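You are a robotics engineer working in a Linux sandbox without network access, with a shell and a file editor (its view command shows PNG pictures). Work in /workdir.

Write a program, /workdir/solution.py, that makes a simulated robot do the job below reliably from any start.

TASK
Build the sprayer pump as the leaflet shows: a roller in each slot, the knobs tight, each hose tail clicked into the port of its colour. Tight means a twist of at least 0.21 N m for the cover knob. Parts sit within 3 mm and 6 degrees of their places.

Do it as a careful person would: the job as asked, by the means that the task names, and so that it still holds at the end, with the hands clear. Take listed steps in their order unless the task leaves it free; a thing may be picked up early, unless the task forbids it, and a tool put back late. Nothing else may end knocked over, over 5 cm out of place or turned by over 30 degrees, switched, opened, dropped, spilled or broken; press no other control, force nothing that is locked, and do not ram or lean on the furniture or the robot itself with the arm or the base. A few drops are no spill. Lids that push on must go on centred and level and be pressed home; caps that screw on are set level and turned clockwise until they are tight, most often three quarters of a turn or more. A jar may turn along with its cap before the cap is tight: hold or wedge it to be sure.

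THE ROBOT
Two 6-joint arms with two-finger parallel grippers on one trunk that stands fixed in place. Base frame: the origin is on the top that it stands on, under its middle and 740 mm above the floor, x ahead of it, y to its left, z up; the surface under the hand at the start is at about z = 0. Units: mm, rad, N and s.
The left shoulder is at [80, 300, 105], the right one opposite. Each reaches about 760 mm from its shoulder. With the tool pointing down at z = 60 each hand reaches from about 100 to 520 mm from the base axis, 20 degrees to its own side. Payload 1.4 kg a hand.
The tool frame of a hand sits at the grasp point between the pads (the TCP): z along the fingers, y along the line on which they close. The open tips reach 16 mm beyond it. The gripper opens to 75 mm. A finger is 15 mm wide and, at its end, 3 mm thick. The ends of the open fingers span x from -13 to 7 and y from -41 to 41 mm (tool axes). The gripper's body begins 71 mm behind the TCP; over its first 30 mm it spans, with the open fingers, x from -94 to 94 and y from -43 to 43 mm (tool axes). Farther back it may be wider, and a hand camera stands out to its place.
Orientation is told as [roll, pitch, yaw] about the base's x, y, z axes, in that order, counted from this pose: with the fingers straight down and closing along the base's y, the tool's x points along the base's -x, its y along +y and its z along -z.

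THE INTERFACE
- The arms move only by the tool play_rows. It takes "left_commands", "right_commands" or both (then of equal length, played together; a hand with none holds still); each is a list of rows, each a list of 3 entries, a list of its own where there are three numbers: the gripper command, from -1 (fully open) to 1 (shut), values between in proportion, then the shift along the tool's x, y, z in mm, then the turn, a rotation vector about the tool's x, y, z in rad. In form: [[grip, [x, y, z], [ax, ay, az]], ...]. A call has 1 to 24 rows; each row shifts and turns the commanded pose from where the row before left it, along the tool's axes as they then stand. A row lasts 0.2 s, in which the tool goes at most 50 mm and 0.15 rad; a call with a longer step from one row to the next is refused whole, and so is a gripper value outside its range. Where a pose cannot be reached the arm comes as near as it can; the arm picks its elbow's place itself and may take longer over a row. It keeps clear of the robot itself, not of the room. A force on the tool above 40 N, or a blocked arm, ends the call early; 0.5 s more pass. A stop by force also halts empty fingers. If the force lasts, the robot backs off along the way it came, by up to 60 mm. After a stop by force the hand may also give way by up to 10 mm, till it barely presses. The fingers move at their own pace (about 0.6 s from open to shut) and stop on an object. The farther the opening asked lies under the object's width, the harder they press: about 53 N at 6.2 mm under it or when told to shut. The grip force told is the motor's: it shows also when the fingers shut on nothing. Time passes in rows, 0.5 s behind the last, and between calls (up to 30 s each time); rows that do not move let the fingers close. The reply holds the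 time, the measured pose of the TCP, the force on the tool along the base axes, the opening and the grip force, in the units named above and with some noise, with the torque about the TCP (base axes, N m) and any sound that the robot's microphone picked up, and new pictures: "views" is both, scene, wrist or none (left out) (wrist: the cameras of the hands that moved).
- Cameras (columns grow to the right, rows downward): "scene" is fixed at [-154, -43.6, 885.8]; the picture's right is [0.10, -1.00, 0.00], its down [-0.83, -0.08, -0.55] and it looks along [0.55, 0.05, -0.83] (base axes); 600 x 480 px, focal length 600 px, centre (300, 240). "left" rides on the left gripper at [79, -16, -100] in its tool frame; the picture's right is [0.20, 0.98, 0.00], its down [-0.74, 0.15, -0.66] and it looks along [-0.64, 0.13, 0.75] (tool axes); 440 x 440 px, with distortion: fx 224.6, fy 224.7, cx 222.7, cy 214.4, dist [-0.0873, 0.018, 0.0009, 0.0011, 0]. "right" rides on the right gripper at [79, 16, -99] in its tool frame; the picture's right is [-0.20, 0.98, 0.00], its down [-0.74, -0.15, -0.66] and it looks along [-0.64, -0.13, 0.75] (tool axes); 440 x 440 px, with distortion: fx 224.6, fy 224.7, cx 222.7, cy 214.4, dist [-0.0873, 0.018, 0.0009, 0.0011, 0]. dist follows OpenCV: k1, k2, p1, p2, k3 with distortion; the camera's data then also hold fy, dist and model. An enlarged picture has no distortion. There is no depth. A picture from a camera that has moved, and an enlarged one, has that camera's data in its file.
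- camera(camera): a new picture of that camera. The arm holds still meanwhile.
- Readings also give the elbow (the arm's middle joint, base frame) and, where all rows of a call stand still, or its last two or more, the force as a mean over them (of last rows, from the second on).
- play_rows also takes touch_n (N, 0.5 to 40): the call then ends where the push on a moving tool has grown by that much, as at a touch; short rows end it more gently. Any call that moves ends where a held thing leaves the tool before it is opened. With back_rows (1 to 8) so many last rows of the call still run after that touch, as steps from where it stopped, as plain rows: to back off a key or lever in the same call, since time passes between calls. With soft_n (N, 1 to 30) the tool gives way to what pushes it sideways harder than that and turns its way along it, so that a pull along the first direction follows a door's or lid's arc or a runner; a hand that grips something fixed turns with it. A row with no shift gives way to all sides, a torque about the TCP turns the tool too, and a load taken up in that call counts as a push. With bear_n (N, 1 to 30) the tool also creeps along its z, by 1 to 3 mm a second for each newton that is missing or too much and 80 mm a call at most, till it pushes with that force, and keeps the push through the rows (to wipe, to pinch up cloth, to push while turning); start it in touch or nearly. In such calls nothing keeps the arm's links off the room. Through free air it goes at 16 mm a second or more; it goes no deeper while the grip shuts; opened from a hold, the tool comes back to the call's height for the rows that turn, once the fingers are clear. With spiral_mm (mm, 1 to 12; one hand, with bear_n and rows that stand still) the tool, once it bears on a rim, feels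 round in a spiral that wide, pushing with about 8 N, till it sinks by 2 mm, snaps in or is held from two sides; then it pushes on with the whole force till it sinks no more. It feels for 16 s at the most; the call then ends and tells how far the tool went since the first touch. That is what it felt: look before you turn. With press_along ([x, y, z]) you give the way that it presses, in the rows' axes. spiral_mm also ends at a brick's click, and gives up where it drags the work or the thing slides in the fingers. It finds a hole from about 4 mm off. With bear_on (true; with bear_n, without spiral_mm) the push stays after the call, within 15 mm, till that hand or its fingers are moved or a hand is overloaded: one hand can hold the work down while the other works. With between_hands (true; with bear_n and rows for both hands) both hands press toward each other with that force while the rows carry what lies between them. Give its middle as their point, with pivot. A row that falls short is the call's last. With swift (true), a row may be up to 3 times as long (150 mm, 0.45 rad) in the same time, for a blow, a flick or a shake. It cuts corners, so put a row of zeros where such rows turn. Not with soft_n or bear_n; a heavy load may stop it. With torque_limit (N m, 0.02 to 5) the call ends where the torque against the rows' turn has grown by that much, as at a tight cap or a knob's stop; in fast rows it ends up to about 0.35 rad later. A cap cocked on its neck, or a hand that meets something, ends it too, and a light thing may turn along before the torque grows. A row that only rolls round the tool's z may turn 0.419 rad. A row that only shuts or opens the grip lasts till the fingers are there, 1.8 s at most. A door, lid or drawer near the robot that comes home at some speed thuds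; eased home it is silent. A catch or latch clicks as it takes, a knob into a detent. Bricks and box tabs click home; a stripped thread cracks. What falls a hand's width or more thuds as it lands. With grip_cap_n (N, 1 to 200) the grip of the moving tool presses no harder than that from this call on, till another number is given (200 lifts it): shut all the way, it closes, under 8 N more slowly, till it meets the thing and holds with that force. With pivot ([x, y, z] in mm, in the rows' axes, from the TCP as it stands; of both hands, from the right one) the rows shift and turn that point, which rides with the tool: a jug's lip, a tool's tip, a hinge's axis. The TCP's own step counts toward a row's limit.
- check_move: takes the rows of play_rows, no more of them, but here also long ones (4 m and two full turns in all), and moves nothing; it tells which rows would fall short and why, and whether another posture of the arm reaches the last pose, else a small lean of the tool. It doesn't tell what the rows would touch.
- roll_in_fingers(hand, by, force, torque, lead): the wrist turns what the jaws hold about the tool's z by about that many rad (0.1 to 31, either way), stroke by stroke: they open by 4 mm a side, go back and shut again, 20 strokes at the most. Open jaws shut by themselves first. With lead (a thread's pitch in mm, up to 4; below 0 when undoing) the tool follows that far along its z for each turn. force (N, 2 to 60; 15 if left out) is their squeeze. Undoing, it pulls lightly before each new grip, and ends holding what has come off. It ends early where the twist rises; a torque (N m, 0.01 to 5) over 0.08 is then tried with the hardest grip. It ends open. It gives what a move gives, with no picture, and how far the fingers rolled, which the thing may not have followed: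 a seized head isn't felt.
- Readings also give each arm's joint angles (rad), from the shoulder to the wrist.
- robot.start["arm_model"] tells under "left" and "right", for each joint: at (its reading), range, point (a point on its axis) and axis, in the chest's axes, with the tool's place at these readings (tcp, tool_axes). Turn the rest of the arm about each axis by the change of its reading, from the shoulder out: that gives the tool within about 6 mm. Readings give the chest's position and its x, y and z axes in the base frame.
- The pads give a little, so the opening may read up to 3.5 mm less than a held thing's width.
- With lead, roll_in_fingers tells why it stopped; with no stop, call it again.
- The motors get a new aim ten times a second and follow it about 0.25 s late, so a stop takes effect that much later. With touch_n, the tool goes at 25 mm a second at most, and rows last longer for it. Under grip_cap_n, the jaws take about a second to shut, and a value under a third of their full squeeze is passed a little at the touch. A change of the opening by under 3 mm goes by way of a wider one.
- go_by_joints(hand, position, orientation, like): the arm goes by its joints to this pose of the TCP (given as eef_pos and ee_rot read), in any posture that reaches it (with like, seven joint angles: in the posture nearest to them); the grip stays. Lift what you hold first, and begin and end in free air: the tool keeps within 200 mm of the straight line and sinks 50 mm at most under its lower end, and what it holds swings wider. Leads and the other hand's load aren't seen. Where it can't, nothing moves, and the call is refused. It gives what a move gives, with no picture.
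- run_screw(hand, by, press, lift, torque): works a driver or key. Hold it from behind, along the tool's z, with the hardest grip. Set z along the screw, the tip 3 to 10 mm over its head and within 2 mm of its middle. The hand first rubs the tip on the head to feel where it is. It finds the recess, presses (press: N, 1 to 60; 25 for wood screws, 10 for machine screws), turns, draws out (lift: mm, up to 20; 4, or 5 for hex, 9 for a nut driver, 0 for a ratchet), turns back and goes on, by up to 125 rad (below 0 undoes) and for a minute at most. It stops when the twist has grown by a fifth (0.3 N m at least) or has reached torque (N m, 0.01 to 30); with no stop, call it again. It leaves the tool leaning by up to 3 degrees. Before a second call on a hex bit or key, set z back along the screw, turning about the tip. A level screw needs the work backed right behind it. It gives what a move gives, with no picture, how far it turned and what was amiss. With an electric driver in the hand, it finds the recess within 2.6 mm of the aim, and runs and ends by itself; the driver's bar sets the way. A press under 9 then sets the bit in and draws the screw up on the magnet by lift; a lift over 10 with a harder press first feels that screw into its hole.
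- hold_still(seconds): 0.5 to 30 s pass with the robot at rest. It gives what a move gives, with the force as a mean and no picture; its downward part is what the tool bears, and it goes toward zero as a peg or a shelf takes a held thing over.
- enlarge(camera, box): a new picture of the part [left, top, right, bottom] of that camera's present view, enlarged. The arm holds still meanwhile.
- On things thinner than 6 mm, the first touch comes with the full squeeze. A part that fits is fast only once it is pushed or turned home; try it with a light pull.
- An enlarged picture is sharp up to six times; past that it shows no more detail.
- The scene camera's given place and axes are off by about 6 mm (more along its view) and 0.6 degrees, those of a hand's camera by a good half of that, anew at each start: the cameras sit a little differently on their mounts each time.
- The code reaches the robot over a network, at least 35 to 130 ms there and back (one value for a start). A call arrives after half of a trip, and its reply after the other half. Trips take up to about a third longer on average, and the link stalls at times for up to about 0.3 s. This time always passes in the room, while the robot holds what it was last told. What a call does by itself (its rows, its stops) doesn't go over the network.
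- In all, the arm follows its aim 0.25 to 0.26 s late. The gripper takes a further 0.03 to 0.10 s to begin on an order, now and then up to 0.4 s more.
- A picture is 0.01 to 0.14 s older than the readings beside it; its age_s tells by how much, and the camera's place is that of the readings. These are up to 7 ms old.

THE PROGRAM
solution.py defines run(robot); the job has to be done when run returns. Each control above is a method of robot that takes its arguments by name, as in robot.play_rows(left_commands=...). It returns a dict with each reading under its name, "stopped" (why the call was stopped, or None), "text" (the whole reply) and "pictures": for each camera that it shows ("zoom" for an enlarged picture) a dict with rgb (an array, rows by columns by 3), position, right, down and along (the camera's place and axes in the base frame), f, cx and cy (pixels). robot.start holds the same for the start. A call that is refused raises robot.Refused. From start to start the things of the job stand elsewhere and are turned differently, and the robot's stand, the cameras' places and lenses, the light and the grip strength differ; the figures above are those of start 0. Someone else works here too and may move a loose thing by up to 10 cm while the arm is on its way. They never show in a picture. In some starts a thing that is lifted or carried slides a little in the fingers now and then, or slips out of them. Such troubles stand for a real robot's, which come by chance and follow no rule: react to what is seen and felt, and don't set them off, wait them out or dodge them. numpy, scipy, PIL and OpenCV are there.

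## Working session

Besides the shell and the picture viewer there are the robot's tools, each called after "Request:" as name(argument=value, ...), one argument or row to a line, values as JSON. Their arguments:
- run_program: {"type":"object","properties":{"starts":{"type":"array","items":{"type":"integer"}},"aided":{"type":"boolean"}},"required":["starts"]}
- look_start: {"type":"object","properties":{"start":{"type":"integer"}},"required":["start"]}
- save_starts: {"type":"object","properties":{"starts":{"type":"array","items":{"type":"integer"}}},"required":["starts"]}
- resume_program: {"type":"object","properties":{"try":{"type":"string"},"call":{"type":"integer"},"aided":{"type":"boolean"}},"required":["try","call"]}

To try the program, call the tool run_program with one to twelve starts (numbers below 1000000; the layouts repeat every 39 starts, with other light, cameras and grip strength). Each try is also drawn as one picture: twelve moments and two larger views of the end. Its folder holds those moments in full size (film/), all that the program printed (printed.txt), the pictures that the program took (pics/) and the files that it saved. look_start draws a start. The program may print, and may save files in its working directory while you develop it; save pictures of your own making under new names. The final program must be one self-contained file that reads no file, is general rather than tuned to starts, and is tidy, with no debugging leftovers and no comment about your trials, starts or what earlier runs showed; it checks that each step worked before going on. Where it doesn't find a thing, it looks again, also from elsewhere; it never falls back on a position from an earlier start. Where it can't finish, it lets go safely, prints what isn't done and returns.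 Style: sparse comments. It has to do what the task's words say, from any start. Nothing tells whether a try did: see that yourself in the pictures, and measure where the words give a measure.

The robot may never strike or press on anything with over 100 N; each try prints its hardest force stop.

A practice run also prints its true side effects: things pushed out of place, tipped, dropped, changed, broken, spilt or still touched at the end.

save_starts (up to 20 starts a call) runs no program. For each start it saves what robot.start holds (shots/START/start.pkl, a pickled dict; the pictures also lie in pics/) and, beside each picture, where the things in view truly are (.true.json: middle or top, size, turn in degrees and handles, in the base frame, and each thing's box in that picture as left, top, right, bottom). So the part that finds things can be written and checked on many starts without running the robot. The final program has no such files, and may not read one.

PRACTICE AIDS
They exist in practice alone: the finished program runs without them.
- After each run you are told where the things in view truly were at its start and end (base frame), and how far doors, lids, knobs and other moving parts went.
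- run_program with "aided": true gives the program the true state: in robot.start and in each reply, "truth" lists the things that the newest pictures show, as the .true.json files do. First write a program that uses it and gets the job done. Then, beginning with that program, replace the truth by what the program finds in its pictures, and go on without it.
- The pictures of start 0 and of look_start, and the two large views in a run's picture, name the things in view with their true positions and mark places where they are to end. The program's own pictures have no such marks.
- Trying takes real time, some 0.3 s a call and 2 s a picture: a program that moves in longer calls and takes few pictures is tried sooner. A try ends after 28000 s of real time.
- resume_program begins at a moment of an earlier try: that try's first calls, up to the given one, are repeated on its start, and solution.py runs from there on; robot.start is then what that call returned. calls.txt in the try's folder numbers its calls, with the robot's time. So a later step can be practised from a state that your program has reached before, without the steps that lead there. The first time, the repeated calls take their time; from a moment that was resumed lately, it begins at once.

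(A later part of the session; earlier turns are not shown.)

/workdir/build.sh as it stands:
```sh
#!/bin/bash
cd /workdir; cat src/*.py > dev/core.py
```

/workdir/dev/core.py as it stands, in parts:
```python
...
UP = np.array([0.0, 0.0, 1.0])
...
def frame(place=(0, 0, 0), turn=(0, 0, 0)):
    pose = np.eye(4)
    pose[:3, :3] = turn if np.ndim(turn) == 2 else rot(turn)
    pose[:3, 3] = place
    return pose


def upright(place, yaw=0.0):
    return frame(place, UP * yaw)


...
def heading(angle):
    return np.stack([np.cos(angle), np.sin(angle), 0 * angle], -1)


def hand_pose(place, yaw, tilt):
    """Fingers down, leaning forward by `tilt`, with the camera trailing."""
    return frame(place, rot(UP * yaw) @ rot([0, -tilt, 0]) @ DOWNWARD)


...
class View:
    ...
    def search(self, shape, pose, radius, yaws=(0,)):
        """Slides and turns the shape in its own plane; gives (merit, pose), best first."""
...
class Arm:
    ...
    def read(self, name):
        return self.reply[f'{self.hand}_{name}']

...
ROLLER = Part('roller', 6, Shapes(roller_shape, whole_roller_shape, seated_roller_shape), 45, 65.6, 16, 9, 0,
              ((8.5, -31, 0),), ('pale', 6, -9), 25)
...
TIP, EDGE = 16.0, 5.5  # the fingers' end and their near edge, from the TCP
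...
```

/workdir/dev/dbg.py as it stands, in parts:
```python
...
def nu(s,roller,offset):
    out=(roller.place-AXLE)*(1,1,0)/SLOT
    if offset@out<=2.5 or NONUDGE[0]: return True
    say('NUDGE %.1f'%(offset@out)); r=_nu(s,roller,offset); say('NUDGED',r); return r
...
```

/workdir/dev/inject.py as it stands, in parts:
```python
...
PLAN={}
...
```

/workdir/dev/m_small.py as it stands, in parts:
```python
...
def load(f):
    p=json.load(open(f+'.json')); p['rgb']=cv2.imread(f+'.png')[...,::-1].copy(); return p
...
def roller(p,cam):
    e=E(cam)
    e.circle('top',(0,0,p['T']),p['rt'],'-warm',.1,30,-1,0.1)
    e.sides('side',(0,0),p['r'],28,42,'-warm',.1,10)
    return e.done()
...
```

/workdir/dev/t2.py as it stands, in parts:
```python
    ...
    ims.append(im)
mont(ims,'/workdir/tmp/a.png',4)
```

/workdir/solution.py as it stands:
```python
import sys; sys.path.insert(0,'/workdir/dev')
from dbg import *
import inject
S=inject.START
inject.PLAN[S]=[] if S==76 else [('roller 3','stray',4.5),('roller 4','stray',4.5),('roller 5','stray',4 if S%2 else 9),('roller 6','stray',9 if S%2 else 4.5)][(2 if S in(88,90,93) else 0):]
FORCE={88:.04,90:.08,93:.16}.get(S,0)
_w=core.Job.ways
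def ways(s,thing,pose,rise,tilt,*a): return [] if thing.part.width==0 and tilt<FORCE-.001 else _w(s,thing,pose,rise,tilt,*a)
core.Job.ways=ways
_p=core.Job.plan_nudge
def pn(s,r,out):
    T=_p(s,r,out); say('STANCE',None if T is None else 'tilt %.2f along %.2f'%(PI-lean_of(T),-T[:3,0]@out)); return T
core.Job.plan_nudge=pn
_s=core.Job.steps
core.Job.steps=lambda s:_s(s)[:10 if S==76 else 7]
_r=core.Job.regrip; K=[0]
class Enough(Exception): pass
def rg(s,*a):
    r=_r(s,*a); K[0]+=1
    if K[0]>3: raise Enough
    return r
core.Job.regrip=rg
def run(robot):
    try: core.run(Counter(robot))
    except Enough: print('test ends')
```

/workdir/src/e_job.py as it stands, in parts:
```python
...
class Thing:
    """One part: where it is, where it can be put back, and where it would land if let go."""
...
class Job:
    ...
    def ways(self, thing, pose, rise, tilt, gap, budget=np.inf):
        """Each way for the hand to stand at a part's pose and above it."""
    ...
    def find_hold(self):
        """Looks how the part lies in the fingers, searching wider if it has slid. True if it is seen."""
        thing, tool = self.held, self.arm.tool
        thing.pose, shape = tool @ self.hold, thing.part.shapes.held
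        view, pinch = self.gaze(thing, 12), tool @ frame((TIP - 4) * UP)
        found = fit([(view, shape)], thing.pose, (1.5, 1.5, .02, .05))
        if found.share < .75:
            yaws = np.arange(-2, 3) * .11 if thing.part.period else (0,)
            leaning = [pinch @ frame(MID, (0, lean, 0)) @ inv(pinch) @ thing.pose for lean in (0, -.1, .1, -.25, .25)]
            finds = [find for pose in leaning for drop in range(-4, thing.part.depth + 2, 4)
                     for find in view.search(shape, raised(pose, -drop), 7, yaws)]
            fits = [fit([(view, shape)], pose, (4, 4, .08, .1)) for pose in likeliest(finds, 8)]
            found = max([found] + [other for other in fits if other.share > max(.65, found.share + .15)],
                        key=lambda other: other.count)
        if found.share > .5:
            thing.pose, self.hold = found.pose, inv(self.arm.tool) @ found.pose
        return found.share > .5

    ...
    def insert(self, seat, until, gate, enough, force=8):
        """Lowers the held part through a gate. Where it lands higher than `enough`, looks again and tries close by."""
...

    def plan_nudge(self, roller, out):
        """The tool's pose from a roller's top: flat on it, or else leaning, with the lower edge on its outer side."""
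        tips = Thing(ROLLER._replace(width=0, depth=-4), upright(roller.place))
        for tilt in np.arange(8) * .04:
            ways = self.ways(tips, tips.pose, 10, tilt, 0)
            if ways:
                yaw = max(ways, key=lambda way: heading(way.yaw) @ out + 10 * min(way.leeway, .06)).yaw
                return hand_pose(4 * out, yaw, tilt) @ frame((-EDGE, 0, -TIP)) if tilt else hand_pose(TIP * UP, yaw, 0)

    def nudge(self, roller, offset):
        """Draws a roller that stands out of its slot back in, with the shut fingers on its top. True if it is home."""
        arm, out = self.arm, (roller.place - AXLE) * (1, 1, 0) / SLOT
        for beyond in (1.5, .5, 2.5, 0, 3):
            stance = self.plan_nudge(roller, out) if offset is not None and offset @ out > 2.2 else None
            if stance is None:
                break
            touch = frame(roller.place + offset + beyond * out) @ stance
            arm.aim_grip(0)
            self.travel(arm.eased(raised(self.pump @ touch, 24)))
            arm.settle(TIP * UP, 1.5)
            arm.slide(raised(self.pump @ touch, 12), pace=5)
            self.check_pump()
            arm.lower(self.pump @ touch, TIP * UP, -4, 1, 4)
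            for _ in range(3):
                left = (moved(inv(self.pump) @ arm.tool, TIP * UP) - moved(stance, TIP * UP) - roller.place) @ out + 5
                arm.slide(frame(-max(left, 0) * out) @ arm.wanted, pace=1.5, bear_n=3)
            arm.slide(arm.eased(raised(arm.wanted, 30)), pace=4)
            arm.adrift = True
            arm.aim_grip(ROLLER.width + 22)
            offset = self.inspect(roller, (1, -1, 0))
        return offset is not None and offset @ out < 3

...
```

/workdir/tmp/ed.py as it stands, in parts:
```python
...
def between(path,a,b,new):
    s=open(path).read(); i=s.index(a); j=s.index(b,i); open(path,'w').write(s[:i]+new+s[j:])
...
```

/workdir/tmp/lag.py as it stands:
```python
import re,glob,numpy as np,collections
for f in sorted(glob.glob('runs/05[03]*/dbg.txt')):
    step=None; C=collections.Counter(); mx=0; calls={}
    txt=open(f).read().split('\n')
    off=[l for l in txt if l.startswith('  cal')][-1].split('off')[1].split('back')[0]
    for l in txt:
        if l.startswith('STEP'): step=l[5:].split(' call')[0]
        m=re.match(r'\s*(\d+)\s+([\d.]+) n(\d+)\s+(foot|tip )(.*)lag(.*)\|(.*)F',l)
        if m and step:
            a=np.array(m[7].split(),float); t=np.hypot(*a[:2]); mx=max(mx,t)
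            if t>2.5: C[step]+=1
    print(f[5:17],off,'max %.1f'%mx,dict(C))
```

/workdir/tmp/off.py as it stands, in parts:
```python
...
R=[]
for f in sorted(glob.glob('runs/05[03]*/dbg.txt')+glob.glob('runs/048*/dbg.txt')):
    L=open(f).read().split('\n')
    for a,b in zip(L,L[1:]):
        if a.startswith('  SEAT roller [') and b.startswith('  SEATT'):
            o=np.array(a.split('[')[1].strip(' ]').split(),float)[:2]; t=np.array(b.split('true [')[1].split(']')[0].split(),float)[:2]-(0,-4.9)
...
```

Request:
run_program(
  starts=[76,91,94,88,90,93],
  aided=true,
)

```text
start 76: the program ran to its end; ended at 582 s after 505 calls; force stops 0; side effects: rp knob0 is still touched; picture: runs/054_start76/film.png
truly, at the start (base frame, mm): rotor middle [537.0, 134.0, 60.0], turned -135.0 degrees; roller middle [527.0, 258.0, 30.0], turned -135.0 degrees; roller middle [491.0, 223.0, 30.0], turned -135.0 degrees; roller middle [456.0, 187.0, 30.0], turned -135.0 degrees; roller middle [490.0, 295.0, 30.0], turned -135.0 degrees; roller middle [455.0, 260.0, 30.0], turned -135.0 degrees; roller middle [419.0, 224.0, 30.0], turned -135.0 degrees; pump cover middle [261.0, -140.0, 39.0], turned -135.0 degrees; bearing middle [329.0, 166.0, 24.0], turned -135.0 degrees; cover knob middle [202.0, -4.0, 26.0], turned -135.0 degrees; cover knob middle [158.0, -47.0, 26.0], turned -135.0 degrees; cover knob middle [114.0, -91.0, 26.0], turned -135.0 degrees; green hose tail middle [279.0, 117.0, 43.0], turned -135.0 degrees; red hose tail middle [237.0, 74.0, 43.0], turned -135.0 degrees; lid middle [315.0, -428.0, 173.0], turned -135.0 degrees; spray can middle [315.0, -428.0, 89.0], turned -135.0 degrees
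truly, at the end (base frame, mm): rotor middle [360.0, 50.0, 70.0], turned -135.0 degrees; roller middle [384.0, 43.0, 50.0], turned -161.0 degrees; roller middle [344.0, 32.0, 50.0], turned 143.0 degrees; roller middle [377.0, 66.0, 50.0], turned -129.0 degrees; roller middle [355.0, 73.0, 50.0], turned -69.0 degrees; roller middle [337.0, 56.0, 50.0], turned 86.0 degrees; pump cover middle [370.0, 40.0, 79.0], turned -135.0 degrees; bearing middle [360.0, 50.0, 86.0], turned -147.0 degrees; cover knob middle [403.0, 7.0, 94.0], turned 115.0 degrees; cover knob middle [158.0, -47.0, 26.0], turned -135.0 degrees; cover knob middle [114.0, -91.0, 26.0], turned -135.0 degrees; green hose tail middle [279.0, 117.0, 43.0], turned -135.0 degrees; red hose tail middle [237.0, 74.0, 43.0], turned -135.0 degrees; pump body middle [370.0, 40.0, 49.0], turned -135.0 degrees; sprayer pump board middle [357.0, 53.0, 15.0], turned -135.0 degrees; lid middle [315.0, -428.0, 173.0], turned -135.0 degrees
test ends

start 91: the program ran to its end; ended at 797 s after 721 calls; force stops 0; side effects: none; picture: runs/054_start91/film.png
truly, at the start (base frame, mm): rotor middle [537.0, 134.0, 60.0], turned -135.0 degrees; roller middle [527.0, 258.0, 30.0], turned -135.0 degrees; roller middle [491.0, 223.0, 30.0], turned -135.0 degrees; roller middle [456.0, 187.0, 30.0], turned -135.0 degrees; roller middle [490.0, 295.0, 30.0], turned -135.0 degrees; roller middle [455.0, 260.0, 30.0], turned -135.0 degrees; roller middle [419.0, 224.0, 30.0], turned -135.0 degrees; pump cover middle [261.0, -140.0, 39.0], turned -135.0 degrees; bearing middle [329.0, 166.0, 24.0], turned -135.0 degrees; cover knob middle [202.0, -4.0, 26.0], turned -135.0 degrees; cover knob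 middle [158.0, -47.0, 26.0], turned -135.0 degrees; cover knob middle [114.0, -91.0, 26.0], turned -135.0 degrees; green hose tail middle [279.0, 117.0, 43.0], turned -135.0 degrees; red hose tail middle [237.0, 74.0, 43.0], turned -135.0 degrees; lid middle [315.0, -428.0, 173.0], turned -135.0 degrees; spray can middle [315.0, -428.0, 89.0], turned -135.0 degrees
truly, at the end (base frame, mm): rotor middle [360.0, 49.0, 70.0], turned -138.0 degrees; roller middle [393.0, 38.0, 50.0], turned -142.0 degrees; roller middle [366.0, 23.0, 50.0], turned 160.0 degrees; roller middle [343.0, 33.0, 50.0], turned 172.0 degrees; roller middle [378.0, 66.0, 50.0], turned 55.0 degrees; roller middle [355.0, 72.0, 50.0], turned 166.0 degrees; roller middle [337.0, 56.0, 50.0], turned -142.0 degrees; pump cover middle [261.0, -140.0, 39.0], turned -135.0 degrees; bearing middle [329.0, 166.0, 24.0], turned -135.0 degrees; cover knob middle [202.0, -4.0, 26.0], turned -135.0 degrees; cover knob middle [158.0, -47.0, 26.0], turned -135.0 degrees; cover knob middle [114.0, -91.0, 26.0], turned -135.0 degrees; green hose tail middle [279.0, 117.0, 43.0], turned -135.0 degrees; red hose tail middle [237.0, 74.0, 43.0], turned -135.0 degrees; lid middle [315.0, -428.0, 173.0], turned -135.0 degrees; spray can middle [315.0, -428.0, 89.0], turned -135.0 degrees
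roller 1: it has slid in the fingers
roller 5: it has slid in the fingers
roller 5: it has slid in the fingers
Not done: the seating of a roller

start 94: the program ran to its end; ended at 682 s after 596 calls; force stops 0; side effects: none; picture: runs/054_start94/film.png
truly, at the start (base frame, mm): rotor middle [537.0, 134.0, 60.0], turned -135.0 degrees; roller middle [527.0, 258.0, 30.0], turned -135.0 degrees; roller middle [491.0, 223.0, 30.0], turned -135.0 degrees; roller middle [456.0, 187.0, 30.0], turned -135.0 degrees; roller middle [490.0, 295.0, 30.0], turned -135.0 degrees; roller middle [455.0, 260.0, 30.0], turned -135.0 degrees; roller middle [419.0, 224.0, 30.0], turned -135.0 degrees; pump cover middle [261.0, -140.0, 39.0], turned -135.0 degrees; bearing middle [329.0, 166.0, 24.0], turned -135.0 degrees; cover knob middle [202.0, -4.0, 26.0], turned -135.0 degrees; cover knob middle [158.0, -47.0, 26.0], turned -135.0 degrees; cover knob middle [114.0, -91.0, 26.0], turned -135.0 degrees; green hose tail middle [279.0, 117.0, 43.0], turned -135.0 degrees; red hose tail middle [237.0, 74.0, 43.0], turned -135.0 degrees; lid middle [315.0, -428.0, 173.0], turned -135.0 degrees; spray can middle [315.0, -428.0, 89.0], turned -135.0 degrees
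truly, at the end (base frame, mm): rotor middle [360.0, 50.0, 70.0], turned -134.0 degrees; roller middle [383.0, 44.0, 50.0], turned -144.0 degrees; roller middle [367.0, 27.0, 50.0], turned 161.0 degrees; roller middle [344.0, 33.0, 50.0], turned 132.0 degrees; roller middle [377.0, 67.0, 50.0], turned -106.0 degrees; roller middle [354.0, 74.0, 50.0], turned -103.0 degrees; roller middle [338.0, 56.0, 50.0], turned 85.0 degrees; pump cover middle [261.0, -140.0, 39.0], turned -135.0 degrees; bearing middle [329.0, 166.0, 24.0], turned -135.0 degrees; cover knob middle [201.0, -3.0, 26.0], turned -135.0 degrees; cover knob middle [158.0, -47.0, 26.0], turned -135.0 degrees; cover knob middle [114.0, -91.0, 26.0], turned -135.0 degrees; green hose tail middle [279.0, 117.0, 43.0], turned -135.0 degrees; red hose tail middle [237.0, 74.0, 43.0], turned -135.0 degrees; lid middle [315.0, -428.0, 173.0], turned -135.0 degrees; spray can middle [315.0, -428.0, 89.0], turned -135.0 degrees
The pump is built.

start 88: the program ran to its end; ended at 670 s after 601 calls; force stops 0; side effects: none; picture: runs/054_start88/film.png
truly, at the start (base frame, mm): rotor middle [537.0, 134.0, 60.0], turned -135.0 degrees; roller middle [527.0, 258.0, 30.0], turned -135.0 degrees; roller middle [491.0, 223.0, 30.0], turned -135.0 degrees; roller middle [456.0, 187.0, 30.0], turned -135.0 degrees; roller middle [490.0, 295.0, 30.0], turned -135.0 degrees; roller middle [455.0, 260.0, 30.0], turned -135.0 degrees; roller middle [419.0, 224.0, 30.0], turned -135.0 degrees; pump cover middle [261.0, -140.0, 39.0], turned -135.0 degrees; bearing middle [329.0, 166.0, 24.0], turned -135.0 degrees; cover knob middle [202.0, -4.0, 26.0], turned -135.0 degrees; cover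 knob middle [158.0, -47.0, 26.0], turned -135.0 degrees; cover knob middle [114.0, -91.0, 26.0], turned -135.0 degrees; green hose tail middle [279.0, 117.0, 43.0], turned -135.0 degrees; red hose tail middle [237.0, 74.0, 43.0], turned -135.0 degrees; lid middle [315.0, -428.0, 173.0], turned -135.0 degrees; spray can middle [315.0, -428.0, 89.0], turned -135.0 degrees
truly, at the end (base frame, mm): rotor middle [361.0, 49.0, 70.0], turned -134.0 degrees; roller middle [386.0, 43.0, 50.0], turned -141.0 degrees; roller middle [370.0, 17.0, 50.0], turned 163.0 degrees; roller middle [344.0, 32.0, 50.0], turned 149.0 degrees; roller middle [377.0, 67.0, 50.0], turned -122.0 degrees; roller middle [354.0, 72.0, 50.0], turned -59.0 degrees; roller middle [338.0, 55.0, 50.0], turned 83.0 degrees; pump cover middle [261.0, -140.0, 39.0], turned -135.0 degrees; bearing middle [329.0, 166.0, 24.0], turned -135.0 degrees; cover knob middle [201.0, -3.0, 26.0], turned -135.0 degrees; cover knob middle [158.0, -47.0, 26.0], turned -135.0 degrees; cover knob middle [114.0, -91.0, 26.0], turned -135.0 degrees; green hose tail middle [279.0, 117.0, 43.0], turned -135.0 degrees; red hose tail middle [237.0, 74.0, 43.0], turned -135.0 degrees; lid middle [315.0, -428.0, 173.0], turned -135.0 degrees; spray can middle [315.0, -428.0, 89.0], turned -135.0 degrees
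Not done: the seating of a roller

start 90: the program ran to its end; ended at 594 s after 548 calls; force stops 0; side effects: none; picture: runs/054_start90/film.png
truly, at the start (base frame, mm): rotor middle [537.0, 134.0, 60.0], turned -135.0 degrees; roller middle [527.0, 258.0, 30.0], turned -135.0 degrees; roller middle [491.0, 223.0, 30.0], turned -135.0 degrees; roller middle [456.0, 187.0, 30.0], turned -135.0 degrees; roller middle [490.0, 295.0, 30.0], turned -135.0 degrees; roller middle [455.0, 260.0, 30.0], turned -135.0 degrees; roller middle [419.0, 224.0, 30.0], turned -135.0 degrees; pump cover middle [261.0, -140.0, 39.0], turned -135.0 degrees; bearing middle [329.0, 166.0, 24.0], turned -135.0 degrees; cover knob middle [202.0, -4.0, 26.0], turned -135.0 degrees; cover knob middle [158.0, -47.0, 26.0], turned -135.0 degrees; cover knob middle [114.0, -91.0, 26.0], turned -135.0 degrees; green hose tail middle [279.0, 117.0, 43.0], turned -135.0 degrees; red hose tail middle [237.0, 74.0, 43.0], turned -135.0 degrees; lid middle [315.0, -428.0, 173.0], turned -135.0 degrees; spray can middle [315.0, -428.0, 89.0], turned -135.0 degrees
truly, at the end (base frame, mm): rotor middle [361.0, 50.0, 70.0], turned -134.0 degrees; roller middle [383.0, 44.0, 50.0], turned -148.0 degrees; roller middle [370.0, 17.0, 50.0], turned 166.0 degrees; roller middle [344.0, 33.0, 50.0], turned 128.0 degrees; roller middle [378.0, 68.0, 50.0], turned -134.0 degrees; roller middle [354.0, 73.0, 50.0], turned -64.0 degrees; roller middle [337.0, 56.0, 50.0], turned 80.0 degrees; pump cover middle [261.0, -140.0, 39.0], turned -135.0 degrees; bearing middle [329.0, 166.0, 24.0], turned -135.0 degrees; cover knob middle [202.0, -3.0, 26.0], turned -135.0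 degrees; cover knob middle [158.0, -47.0, 26.0], turned -135.0 degrees; cover knob middle [114.0, -91.0, 26.0], turned -135.0 degrees; green hose tail middle [279.0, 117.0, 43.0], turned -135.0 degrees; red hose tail middle [237.0, 74.0, 43.0], turned -135.0 degrees; lid middle [315.0, -428.0, 173.0], turned -135.0 degrees; spray can middle [315.0, -428.0, 89.0], turned -135.0 degrees
Not done: the seating of a roller

start 93: the program ran to its end; ended at 424 s after 406 calls; force stops 0; side effects: none; picture: runs/054_start93/film.png
truly, at the start (base frame, mm): rotor middle [537.0, 134.0, 60.0], turned -135.0 degrees; roller middle [527.0, 258.0, 30.0], turned -135.0 degrees; roller middle [491.0, 223.0, 30.0], turned -135.0 degrees; roller middle [456.0, 187.0, 30.0], turned -135.0 degrees; roller middle [490.0, 295.0, 30.0], turned -135.0 degrees; roller middle [455.0, 260.0, 30.0], turned -135.0 degrees; roller middle [419.0, 224.0, 30.0], turned -135.0 degrees; pump cover middle [261.0, -140.0, 39.0], turned -135.0 degrees; bearing middle [329.0, 166.0, 24.0], turned -135.0 degrees; cover knob middle [202.0, -4.0, 26.0], turned -135.0 degrees; cover knob middle [158.0, -47.0, 26.0], turned -135.0 degrees; cover knob middle [114.0, -91.0, 26.0], turned -135.0 degrees; green hose tail middle [279.0, 117.0, 43.0], turned -135.0 degrees; red hose tail middle [237.0, 74.0, 43.0], turned -135.0 degrees; lid middle [315.0, -428.0, 173.0], turned -135.0 degrees; spray can middle [315.0, -428.0, 89.0], turned -135.0 degrees
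truly, at the end (base frame, mm): rotor middle [360.0, 50.0, 70.0], turned -135.0 degrees; roller middle [383.0, 43.0, 50.0], turned -141.0 degrees; roller middle [367.0, 27.0, 50.0], turned 172.0 degrees; roller middle [343.0, 32.0, 50.0], turned 127.0 degrees; roller middle [377.0, 66.0, 50.0], turned -121.0 degrees; roller middle [354.0, 73.0, 50.0], turned -61.0 degrees; roller middle [337.0, 55.0, 50.0], turned 83.0 degrees; pump cover middle [261.0, -140.0, 39.0], turned -135.0 degrees; bearing middle [329.0, 166.0, 24.0], turned -135.0 degrees; cover knob middle [202.0, -4.0, 26.0], turned -135.0 degrees; cover knob middle [158.0, -47.0, 26.0], turned -135.0 degrees; cover knob middle [114.0, -91.0, 26.0], turned -135.0 degrees; green hose tail middle [279.0, 117.0, 43.0], turned -135.0 degrees; red hose tail middle [237.0, 74.0, 43.0], turned -135.0 degrees; lid middle [315.0, -428.0, 173.0], turned -135.0 degrees; spray can middle [315.0, -428.0, 89.0], turned -135.0 degrees
The pump is built.
```

```bash
cd /workdir && cp solution.py tmp/sol_nudge.py; cp final_049.py solution.py; for d in runs/054*; do echo "== $d"; grep -E "STEP|NUDGE|STANCE|SEAT roller|FAIL" $d/dbg.txt | sed -E 's/ t [0-9]+ [0-9:]+//; s/  SEAT roller//' | tr '\n' ';' | cut -c1-1500; echo; done; sed -i 's/05\[03\]/054/' tmp/lag.py; python3 tmp/lag.py
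```

```text
== runs/054_start76
STEP rotor call 51;STEP roller 1 call 100; [ 2.37 -0.75  0.01];STEP roller 2 call 136; [ 0.1  -0.87  0.  ];STEP roller 3 call 180; [-0.28 -0.56 -0.01];STEP roller 4 call 216; [0.27 0.29 0.01];STEP roller 5 call 257; [-0.26 -0.19 -0.01];STEP roller 6 call 293; [-0.08  0.16  0.01];STEP cover call 334;STEP bearing call 390;STEP knob 1 call 443;FAIL fit_knob Enough();

== runs/054_start88
STEP rotor call 51;STEP roller 1 call 104; [ 1.87 -0.97 -0.01];STEP roller 2 call 142; [ 0.04 -0.01 -0.01];STEP roller 3 call 188; [-0.12 -0.52  0.01];STEP roller 4 call 225; [ 0.1  -0.46  0.  ];STEP roller 5 call 267; [5.8  8.27 0.03];NUDGE 10.1;STANCE tilt 0.04 along 1.01; [4.12 8.85 0.02];STANCE tilt 0.04 along 1.01; [4.27 8.89 0.02];STANCE tilt 0.04 along 1.01; [4.11 8.77 0.02];STANCE tilt 0.04 along 1.01; [4.3  8.99 0.03];STANCE tilt 0.04 along 1.01; [4.47 8.96 0.02];NUDGED False;STEP roller 6 call 432; [-2.54  4.6   0.01];NUDGE 5.4;STANCE tilt 0.04 along 1.02; [-2.13  4.09  0.03];STANCE tilt 0.04 along 1.02; [-1.48  3.04  0.03];STANCE tilt 0.04 along 1.02; [-1.48  3.    0.03];STANCE tilt 0.04 along 1.02; [-1.26  2.72  0.02];STANCE tilt 0.04 along 1.02; [-0.9   2.29  0.03];NUDGED True;

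== runs/054_start90
STEP rotor call 51;STEP roller 1 call 106; [ 0.35 -0.02  0.01];STEP roller 2 call 149; [-0.27 -0.36 -0.  ];STEP roller 3 call 191; [ 1.16  0.42 -0.  ];STEP roller 4 call 236; [-1.29  0.06  0.01];STEP roller 5 call 285; [4.29 8.92 0.02];NUDGE 9.8;STANCE tilt 0.08 along 0.99; [4.5  9.03 0.01];STANCE tilt 0.08 along 0.99; [4.31 9.09 0.02];STANCE tilt 0.08 along 0.99; [ 4.29  8.88 -0.01];STANCE tilt 0.08 along 0.99; [4.4  9.02 0.01];STANCE tilt 0.08 along 0.99; [4.43 9.04 0.02];NUDGED False;STEP roller 6 call 473; [-1.68  3.81  0.04];NUDGE 4.2;STANCE tilt 0.08 along 1.02; [ 0.89 -0.29 -0.  ];NUDGED True;

== runs/054_start91
STEP rotor call 51;STEP roller 1 call 104;FAIL check_hold Failure('it has slid in the fingers');FAIL fetch Failure('it has slid in the fingers'); [ 0.43 -0.35  0.02];STEP roller 2 call 225; [ 0.05  0.08 -0.  ];STEP roller 3 call 265; [5.15 0.31 0.02];NUDGE 5.0;STANCE tilt 0.00 along 0.97; [ 0.54 -0.01  0.02];NUDGED True;STEP roller 4 call 334; [-4.6   0.47  0.  ];NUDGE 4.8;STANCE tilt 0.00 along 1.00; [0.52 0.4  0.01];NUDGED True;STEP roller 5 call 404;FAIL check_hold Failure('it has slid in the fingers');FAIL fetch Failure('it has slid in the fingers');FAIL check_hold Failure('it has slid in the fingers');FAIL fetch Failure('it has slid in the fingers'); [0.77 2.18 0.03];STEP roller 6 call 536; [-5.29  7.86  0.03];NUDGE 9.6;STANCE tilt 0.00 along -0.00; [-3.97  9.01 -0.01];STANCE tilt 0.00 along -0.00; [-3.94  9.58 -0.05];STANCE tilt 0.00 along -0.00; [-3.4   9.57 -0.03];STANCE tilt 0.00 along -0.00; [-3.54  9.74 -0.03];STANCE tilt 0.00 along -0.00; [-2.42 10.32 -0.03];NUDGED False;

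== runs/054_start93
STEP rotor call 51;STEP roller 1 call 102; [ 0.65 -0.15  0.02];STEP roller 2 call 141; [ 0.24 -0.68 -0.  ];STEP roller 3 call 182; [ 0.37 -0.02  0.01];STEP roller 4 call 222; [0.28 0.33 0.01];STEP roller 5 call 260; [2.26 3.59 0.02];NUDGE 4.2;STANCE tilt 0.16 along 0.98; [-0.48 -0.08  0.01];NUDGED True;STEP roller 6 call 333; [-3.91  7.01  0.01];NUDGE 7.9;STANCE tilt 0.16 along 0.98; [-0.4   0.51  0.  ];NUDGED True;

== runs/054_start94
STEP rotor call 51;STEP roller 1 call 99; [0.75 0.13 0.  ];STEP roller 2 call 137; [-1.26 -1.29  0.02];STEP roller 3 call 188; [ 4.19 -0.35  0.02];NUDGE 4.2;STANCE tilt 0.00 along 1.00; [-0.19  0.01  0.03];NUDGED True;STEP roller 4 call 263; [-4.87 -0.35 -0.02];NUDGE 4.9;STANCE tilt 0.00 along 1.01; [ 0.33 -0.06  0.01];NUDGED True;STEP roller 5 call 336; [5.51 8.61 0.02];NUDGE 10.2;STANCE tilt 0.00 along 0.72; [1.87 5.27 0.03];STANCE tilt 0.00 along 0.72; [1.16 3.55 0.03];STANCE tilt 0.00 along 0.72; [-1.    0.45  0.02];NUDGED True;STEP roller 6 call 467; [-1.96  5.05  0.04];NUDGE 5.3;STANCE tilt 0.00 along 0.64; [-1.33  4.16  0.03];STANCE tilt 0.00 along 0.64; [-0.64  2.97  0.02];STANCE tilt 0.00 along 0.64; [1.26 0.23 0.  ];NUDGED True;

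054_start76/  [-1.72  1.53 -1.14  7.78  2.15  0.96]  max 2.5 {'rotor': 2}
054_start88/  [-1.08  0.95  0.15  2.17 -0.96 -1.01]  max 2.7 {'rotor': 2}
054_start90/  [-0.26  0.55  0.17  0.61 -1.18  1.96]  max 3.1 {'rotor': 2, 'roller 6': 1}
054_start91/  [ 2.11  0.88 -0.45 -5.94  0.13  1.45]  max 3.7 {'rotor': 2, 'roller 6': 3}
054_start93/  [-0.05  1.04  0.08  0.25 -0.67  2.04]  max 2.9 {'rotor': 2, 'roller 5': 1, 'roller 6': 1}
054_start94/  [ 1.63  0.83 -0.33 -3.35  1.78  1.67]  max 3.1 {'rotor': 2, 'roller 6': 1}
```

```bash
cd /workdir && python3 - <<'E'
import sys; sys.path.insert(0,'/workdir/tmp'); from ed import *
between(J,'    def plan_nudge(','    def nudge(','''    def plan_nudge(self, roller, out):
        """The tool's pose from a roller's top: flat on it, or leaning with the lower edge on its outer side."""
        tips = Thing(ROLLER._replace(width=0, depth=-4), upright(roller.place))
        plans = [(heading(way.yaw) @ out + 10 * min(way.leeway, .06) - tilt / 3, way.yaw, tilt)
                 for tilt in (0, .16) for way in self.ways(tips, tips.pose, 10, tilt, 0)]
        if plans:
            _, yaw, tilt = max(plans)
            return hand_pose(4 * out, yaw, tilt) @ frame((-EDGE, 0, -TIP)) if tilt else hand_pose(TIP * UP, yaw, 0)

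''')
sub(D,"offset@out<=2.5","offset@out<=2.2")
E
./build.sh; f=runs/054_start91/dbg.txt; for n in $(grep -n "FAIL check_hold" $f | cut -d: -f1); do sed -n "$((n-60)),${n}p" $f | grep -E "hold|HOLDT|^ ?[0-9 ]{3,4} +[0-9]" | tail -13 | cut -c1-170; echo; done; grep -E "^PLAN roller" $f | cut -c1-170
```

```text
 105  125.4 n13 tip  -165.6 -91.1  85.0 lag   0.6  -2.7   0.1 |  -0.5  -0.0   0.6 F  -2.5   3.4   2.4 Tz 0.06 s0 -1.0 w 38.7 0.0  
 107  126.7 n3  tip  -166.6 -91.4  54.2 lag   0.3  -5.2   1.4 |  -0.6  -0.1   0.6 F   0.4   0.5   2.8 Tz 0.02 s0 0.6 w 38.7 0.1  
 108  127.5 n1  tip  -167.7 -87.0  51.7 lag  -0.8  -1.0  -1.2 |  -0.1  -0.0   0.4 F   1.0  -0.5   1.0 Tz 0.03 s0 1.0 w 38.7 0.1  
 109  128.3 n1  tip  -167.0 -85.2  52.0 lag  -0.1   0.7  -0.9 |   0.2   0.1   0.2 F  -0.0  -2.1   1.2 Tz 0.04 s0 1.0 w 38.7 0.1  
 111  129.4 n2  tip  -165.3 -86.5  37.1 lag   0.6  -0.2   0.9 |   0.0  -0.1   0.0 F  -0.3  -1.1   2.6 Tz 0.06 s0 1.0 w 38.7 0.0  
 113  130.9 n3  tip  -165.8 -84.4  37.3 lag   0.1   1.7   1.0 |   0.4  -0.1  -0.1 F  -2.2   1.2   3.6 Tz 0.04 s0 0.2 w 14.1 58.8  
 114  132.1 n3  foot -168.9 -81.2  33.7 lag  -2.4   4.5  -2.8 |   0.7   0.4   0.0 F   0.3  -0.3  -3.0 Tz 0.06 s0 0.2 w 14.1 59.3  
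  hold (tool frame) top [-1.35  0.05  6.75] foot [11.98  0.38 34.73] vs plan [1.51 -2.04 0.00 | -1.48 -0.38 0.13] depth 8.9 True
  HOLDT est-true [-0.09  0.24  1.32] tilt est 0.4 true 1
 116  135.6 n14 foot  11.5 -23.1 138.8 lag  -0.6   1.2   0.2 |   0.7  -0.2  -0.5 F  -0.8  -2.2  -0.4 Tz -0.09 s0 1.0 w 14.1 58.8  
  hold (tool frame) top [-5.2   0.58  9.89] foot [12.27  0.31 35.49] vs plan [-1.84 1.44 -1.30 | -7.84 -6.61 0.38] depth 8.0 True
  HOLDT est-true [-1.82  2.67  0.35] tilt est 8.3 true 2
FAIL check_hold Failure('it has slid in the fingers')

 417  450.1 n3  tip  -215.4 -33.8  34.5 lag   0.9   0.0  -1.3 |  -0.1  -0.1   0.1 F  -3.7   3.7   1.6 Tz 0.10 s0 0.2 w 14.4 59.4  
 418  451.3 n3  foot -219.0 -31.2  31.3 lag  -2.3   2.6  -4.7 |   0.5   0.4   0.1 F  -0.1  -0.1  -3.8 Tz 0.02 s0 -0.2 w 14.4 59.2  
  hold (tool frame) top [-2.74  0.18  4.93] foot [ 5.11  0.21 34.91] vs plan [-0.17 -0.09 2.41 | -0.77 -0.52 -0.09] depth 11.4 True
  HOLDT est-true [-1.62  1.72  1.98] tilt est 0.6 true 1
 420  456.5 n22 foot   7.5  22.2 137.6 lag  -2.1   1.6  -1.6 |   0.3   0.1   1.0 F  -0.9   4.8  -0.3 Tz 0.04 s0 1.0 w 14.4 59.5  
  hold (tool frame) top [-3.13  0.12  5.34] foot [ 4.78  0.04 35.31] vs plan [-0.40 0.33 2.10 | -0.73 -0.74 -0.09] depth 11.1 True
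  HOLDT est-true [0.94 1.27 0.85] tilt est 6.6 true 8
 422  458.7 n5  foot   8.3  12.5  91.0 lag  -1.8  -3.6   3.0 |  -0.4   0.2   0.6 F  -0.5  -0.3   2.6 Tz 0.09 s0 1.0 w 14.4 59.1  
 423  459.5 n1  foot   9.5  14.9  87.4 lag  -0.6  -1.1  -0.6 |  -0.5   0.2   0.6 F   1.7  -9.0  -4.4 Tz 0.02 s0 1.0 w 14.4 59.4  
 424  460.5 n2  foot   9.8  15.3  76.8 lag  -0.3  -0.6  -1.2 |  -0.6   0.2   0.6 F  -0.0   2.9   2.0 Tz 0.06 s0 1.0 w 14.4 59.3  
  hold (tool frame) top [ 5.2  -1.38  8.15] foot [ 9.35 -1.14 38.87] vs plan [5.31 -4.65 -2.61 | 4.53 4.05 -0.03] depth 7.1 True
  HOLDT est-true [-0.5  -4.83 -4.61] tilt est 6.4 true 0
FAIL check_hold Failure('it has slid in the fingers')

 454  496.4 n12 tip  -216.5 -34.9  86.6 lag   1.1  -0.8   1.7 |  -0.3  -0.1   0.5 F   8.1  -8.1  -3.3 Tz 0.07 s0 -1.0 w 38.3 0.2  
 456  497.6 n3  tip  -215.9 -35.6  56.0 lag   1.8  -2.5   2.5 |  -0.7  -0.4   0.5 F   0.1  -0.1   1.9 Tz 0.06 s0 -0.2 w 38.3 0.0  
 457  498.4 n1  tip  -218.2 -33.3  53.1 lag  -0.4  -0.3  -0.4 |  -0.2   0.1   0.2 F  -2.8   2.6   2.7 Tz 0.06 s0 0.6 w 38.3 0.1  
 459  499.6 n2  tip  -216.4 -35.0  36.0 lag   0.9  -1.0   0.0 |  -0.4  -0.2   0.0 F  -3.1   3.7   3.4 Tz 0.07 s0 -0.2 w 38.3 0.1  
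 460  500.4 n1  tip  -217.5 -34.0  35.1 lag  -0.2  -0.0  -0.8 |  -0.2   0.1   0.1 F   4.3  -4.8  -0.7 Tz 0.02 s0 -0.2 w 38.3 0.0  
 462  501.9 n3  tip  -217.5 -33.5  35.1 lag  -0.1   0.4  -0.9 |   0.0   0.1   0.0 F  -6.2   7.0   6.8 Tz 0.02 s0 0.6 w 14.4 59.2  
 463  503.1 n3  foot -221.0 -28.1  33.3 lag  -3.3   5.1  -2.8 |   1.0   0.7  -0.1 F   1.9  -3.1  -3.5 Tz 0.05 s0 0.6 w 14.4 58.9  
  hold (tool frame) top [-1.53  0.11  5.54] foot [ 6.41  0.38 35.5 ] vs plan [0.52 -0.86 1.53 | -1.17 -0.26 0.01] depth 10.5 True
  HOLDT est-true [-1.37  1.16  2.4 ] tilt est 0.6 true 1
 465  508.3 n22 foot   6.3  22.0 138.2 lag  -3.4   1.4  -0.9 |   0.1   0.0   0.8 F  -0.1   1.6  -2.2 Tz 0.07 s0 1.0 w 14.4 58.6  
  hold (tool frame) top [-4.86  0.85  8.58] foot [ 5.84  0.36 37.67] vs plan [-2.48 1.83 -0.64 | -4.57 -4.63 0.27] depth 8.7 True
  HOLDT est-true [ 1.16  4.16 -0.32] tilt est 2.3 true 7
FAIL check_hold Failure('it has slid in the fingers')

PLAN roller (-166.19 -88.21 45.00 yaw -0.4 lean 0.00 0.00) -> (11.85 -25.52 65.60 yaw -7.5 lean 0.00 0.00) tilt 0.42 swing 0.05 0.41 room -10.9 cpu 0.5
PLAN roller (-165.72 -85.26 45.00 yaw -0.5 lean 0.00 0.00) -> (11.85 -25.52 65.60 yaw -7.5 lean 0.00 0.00) tilt 0.42 swing 0.05 0.41 room -10.9 cpu 0.6
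PLAN roller (-216.49 -88.43 45.00 yaw -0.2 lean 0.00 0.00) -> (-12.35 -24.83 65.60 yaw -60.0 lean 0.00 0.00) tilt 0.48 swing -0.05 -0.56 room -11.3 cpu 1.0
PLAN roller (-166.24 -36.04 45.00 yaw -2.7 lean 0.00 0.00) -> (23.66 -4.11 65.60 yaw -52.5 lean 0.00 0.00) tilt 0.12 swing -1.63 -2.04 room -9.1 cpu 1.2
PLAN roller (-267.43 -87.94 45.00 yaw -2.7 lean 0.00 0.00) -> (-24.38 -4.82 65.60 yaw -172.5 lean 0.00 0.00) tilt 0.12 swing -1.87 2.03 room -9.1 cpu 1.2
PLAN roller (-216.68 -36.01 45.00 yaw -4.3 lean 0.00 0.00) -> (10.99 15.72 65.60 yaw -67.5 lean 0.00 0.00) tilt 0.24 swing -0.04 -0.63 room -9.9 cpu 1.5
PLAN roller (-217.57 -33.99 45.00 yaw -5.0 lean 0.00 0.00) -> (10.99 15.72 65.60 yaw -67.5 lean 0.00 0.00) tilt 0.24 swing -0.06 -0.63 room -9.9 cpu 1.6
PLAN roller (-218.00 -33.38 45.00 yaw 2.1 lean 0.00 0.00) -> (10.99 15.72 65.60 yaw -60.0 lean 0.00 0.00) tilt 0.24 swing -0.06 -0.63 room -9.9 cpu 1.2
PLAN roller (-267.03 -36.06 45.00 yaw 1.2 lean 0.00 0.00) -> (-11.69 15.95 65.60 yaw -7.5 lean 0.00 0.00) tilt 0.24 swing -0.03 0.37 room -9.9 cpu 1.8
```

```bash
cd /workdir && f=runs/054_start91/dbg.txt; for n in $(grep -n "FAIL check_hold" $f | cut -d: -f1); do sed -n "$((n-12)),${n}p" $f | grep -E "  fit" | cut -c1-170; echo; done; python3 - <<'E'
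import re,cv2,numpy as np,pickle
L=open('/workdir/runs/054_start91/dbg.txt').read().split('\n'); ims=[]
for i,l in enumerate(L):
    if l.startswith('FAIL check_hold'):
        v=int(re.search(r'fit v(\d+)',[x for x in L[i-12:i] if '  fit' in x][-1])[1]); p=pickle.load(open('/workdir/runs/054_start91/v/%03d.pkl'%v,'rb'))[0]
        ims.append(np.vstack([cv2.resize(p['rgb'][...,::-1],(400,400)),cv2.resize(cv2.imread('/workdir/runs/054_start91/v/%03d.jpg'%v),(400,400))]))
cv2.imwrite('/workdir/tmp/slid.png',np.hstack(ims))
E
```

```text
  fit v40 whole_roller (11.45 -23.44 169.86 yaw -7.9 lean -0.50 -0.81) d [0.04 0.14 0.11 | -0.07 -0.26 -0.00] share 0.65 n 32
  fit v40 whole_roller (11.26 -23.33 169.79 yaw -9.6 lean -0.89 -0.73) d [-0.92 1.09 0.08 | -4.59 -4.20 -1.71] share 0.69 n 34
  fit v40 whole_roller (10.48 -22.19 169.44 yaw -10.3 lean -2.31 1.28) d [-1.09 1.24 -0.33 | -1.84 -2.39 -2.43] share 0.80 n 39
  fit v40 whole_roller (12.85 -25.32 170.20 yaw -9.8 lean 3.11 -6.04) d [-3.03 3.66 -2.76 | -6.65 -4.79 -2.36] share 0.71 n 35
  fit v40 whole_roller (11.20 -23.05 160.91 yaw -7.4 lean 4.01 -8.42) d [0.34 -0.48 -0.82 | 2.33 1.79 0.01] share 0.64 n 39
  fit v40 whole_roller (12.05 -24.31 169.78 yaw -6.6 lean 2.00 -4.76) d [-0.53 1.34 0.36 | -7.94 -5.86 1.04] share 0.78 n 38
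  fit v40 whole_roller (8.69 -19.49 168.69 yaw -7.4 lean -5.58 6.17) d [-2.09 1.99 -0.76 | -1.75 -2.80 0.23] share 0.90 n 43
  fit v40 whole_roller (10.90 -22.54 162.12 yaw -7.7 lean 1.90 -4.74) d [1.12 -1.66 0.36 | 3.50 2.66 0.06] share 0.66 n 39
  fit v40 whole_roller (12.65 -24.74 161.68 yaw -6.9 lean 6.19 -10.04) d [-2.34 2.77 -3.42 | -3.14 -1.02 0.01] share 0.74 n 45

  fit v93 whole_roller (10.32 15.42 107.86 yaw -66.5 lean -0.10 1.05) d [0.63 0.39 0.10 | -0.05 -0.10 -0.00] share 0.61 n 11
  fit v93 whole_roller (9.11 12.54 99.16 yaw -66.4 lean 3.01 6.36) d [0.55 -0.63 -0.86 | -0.49 -0.25 -0.00] share 0.94 n 15
  fit v93 whole_roller (9.45 13.28 99.79 yaw -66.5 lean 0.18 0.80) d [0.06 0.05 0.00 | -0.21 0.24 -0.00] share 0.94 n 15
  fit v93 whole_roller (9.15 12.68 99.70 yaw -66.4 lean -2.40 -4.34) d [0.05 0.11 0.04 | -0.33 0.45 -0.00] share 1.00 n 16
  fit v93 whole_roller (8.93 12.23 99.86 yaw -65.6 lean -6.37 -12.30) d [-0.33 0.64 0.38 | -0.22 0.99 0.00] share 1.00 n 15
  fit v93 whole_roller (5.92 6.23 106.41 yaw -65.5 lean -6.44 -12.47) d [-0.31 1.05 0.53 | -0.08 1.13 -0.00] share 1.00 n 16
  fit v93 whole_roller (7.36 9.12 103.86 yaw -66.5 lean 0.13 0.83) d [-0.02 -0.02 -0.00 | -0.17 0.20 0.00] share 0.94 n 15
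  fit v93 whole_roller (7.47 9.23 104.45 yaw -66.4 lean 2.83 5.86) d [-0.05 -0.04 -0.00 | -0.12 0.14 -0.00] share 0.94 n 15
  fit v93 whole_roller (7.17 8.72 102.79 yaw -66.3 lean -3.01 -5.59) d [-0.14 0.16 -0.49 | 0.74 1.35 0.00] share 1.00 n 17

  fit v100 whole_roller (6.99 18.74 168.56 yaw -66.2 lean 0.34 -6.51) d [-0.08 0.48 -0.44 | 0.20 -0.25 0.00] share 0.64 n 29
  fit v100 whole_roller (7.70 21.19 167.61 yaw -66.2 lean 1.38 -3.20) d [-2.36 2.07 -1.66 | -2.09 -2.87 0.03] share 0.76 n 34
  fit v100 whole_roller (8.05 22.41 167.16 yaw -66.1 lean 1.95 -1.30) d [-1.68 0.74 -1.89 | 1.16 -0.90 0.11] share 0.82 n 37
  fit v100 whole_roller (5.67 14.93 170.27 yaw -66.0 lean -1.70 -10.98) d [-1.11 1.52 -1.92 | -0.65 -0.41 -0.04] share 0.59 n 26
  fit v100 whole_roller (9.14 24.64 167.49 yaw -65.8 lean 5.02 5.13) d [-1.06 -0.22 -0.74 | 2.56 -0.30 -0.11] share 0.69 n 31
  fit v100 whole_roller (8.32 23.53 166.63 yaw -66.1 lean 2.08 -0.06) d [0.28 -1.33 1.56 | 0.55 -1.99 0.06] share 0.80 n 36
  fit v100 whole_roller (7.55 20.10 172.55 yaw -65.4 lean 6.49 6.94) d [-1.03 -0.13 -0.37 | 0.45 -1.36 0.12] share 0.65 n 28
  fit v100 whole_roller (6.70 16.51 170.78 yaw -66.2 lean 1.15 -6.78) d [-1.47 1.88 -1.96 | -0.43 0.32 0.02] share 0.49 n 21
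  fit v100 whole_roller (6.35 16.93 169.39 yaw -66.1 lean -0.70 -8.69) d [-0.53 0.65 0.70 | -2.51 -2.14 -0.01] share 0.58 n 26
```

View /workdir/tmp/slid.png

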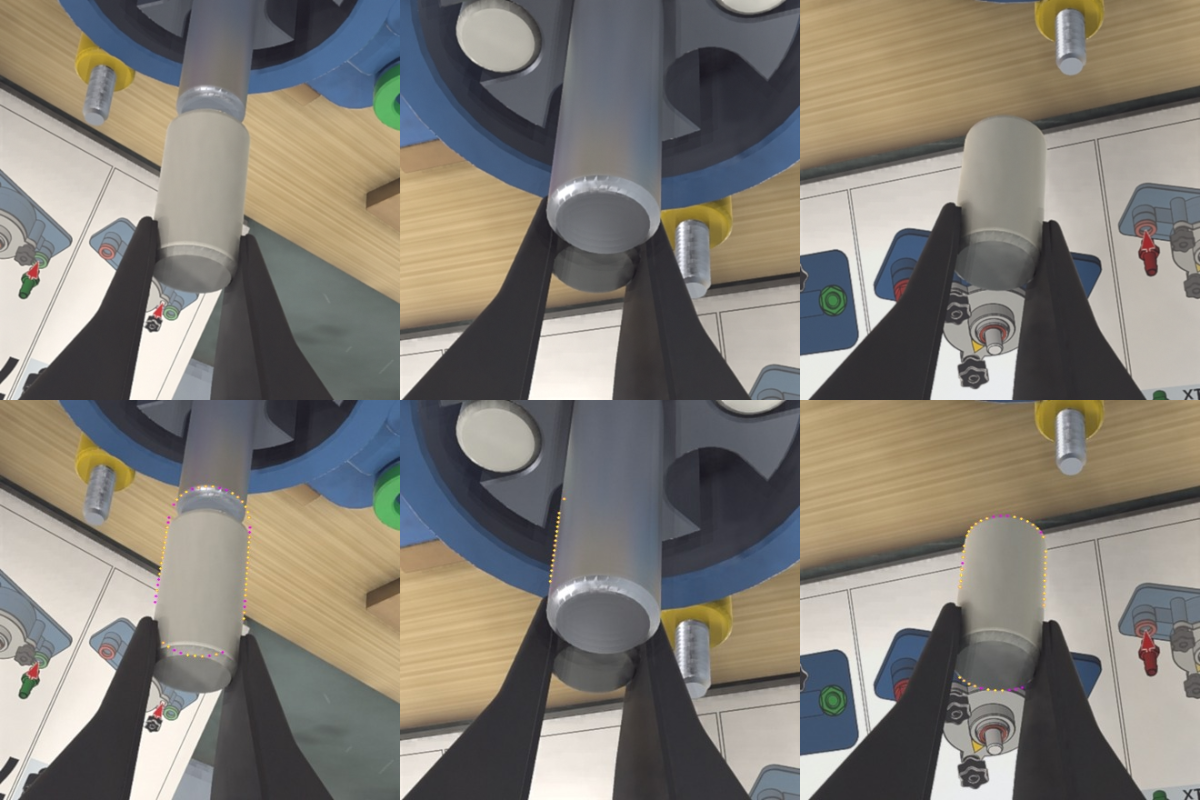

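```bash
cd /workdir && python3 - <<'E'
import sys; sys.path.insert(0,'/workdir/tmp'); from ed import *
sub(J,'''            found = max([found] + [other for other in fits if other.share > max(.65, found.share + .15)],
                        key=lambda other: other.count)
''','''            better = [other for other in fits if other.share > max(.65, found.share + .15) and other.count > 24]
            found = max([found] + better, key=lambda other: other.count)
''')
import re,glob,collections,numpy as np
C=collections.defaultdict(list)
for f in glob.glob('runs/05[03]*/dbg.txt'):
    L=open(f).read().split('\n')
    for i,l in enumerate(L):
        if l.startswith('  hold') and '  fit' in L[i-1] and '  fit' not in L[i-2]: C[L[i-1].split()[2]].append(int(L[i-1].split()[-1]))
for k,v in C.items(): print(k,len(v),np.percentile(v,[0,2,10,50]))
s=open('tmp/sol_nudge.py').read()
s=re.sub(r"inject.PLAN\[S\]=.*","inject.PLAN[S]=[('roller 3','stray',4.5),('roller 4','stray',4.5),('roller 5','stray',9 if S%2 else 5),('roller 6','stray',9)][(0 if S==88 else 2):]",s).replace("{88:.04,90:.08,93:.16}","{88:.16,89:.16}")
open('solution.py','w').write(s)
E
./build.sh
```

```text
rotor 95 [ 89.    92.88  98.   119.  ]
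whole_roller 436 [ 9.  19.  26.5 39. ]
cover 95 [164. 165. 167. 174.]
bearing 97 [ 98.  98.  99. 102.]
knob 214 [65. 70. 73. 78.]
whole_tail 101 [42. 43. 45. 53.]
```

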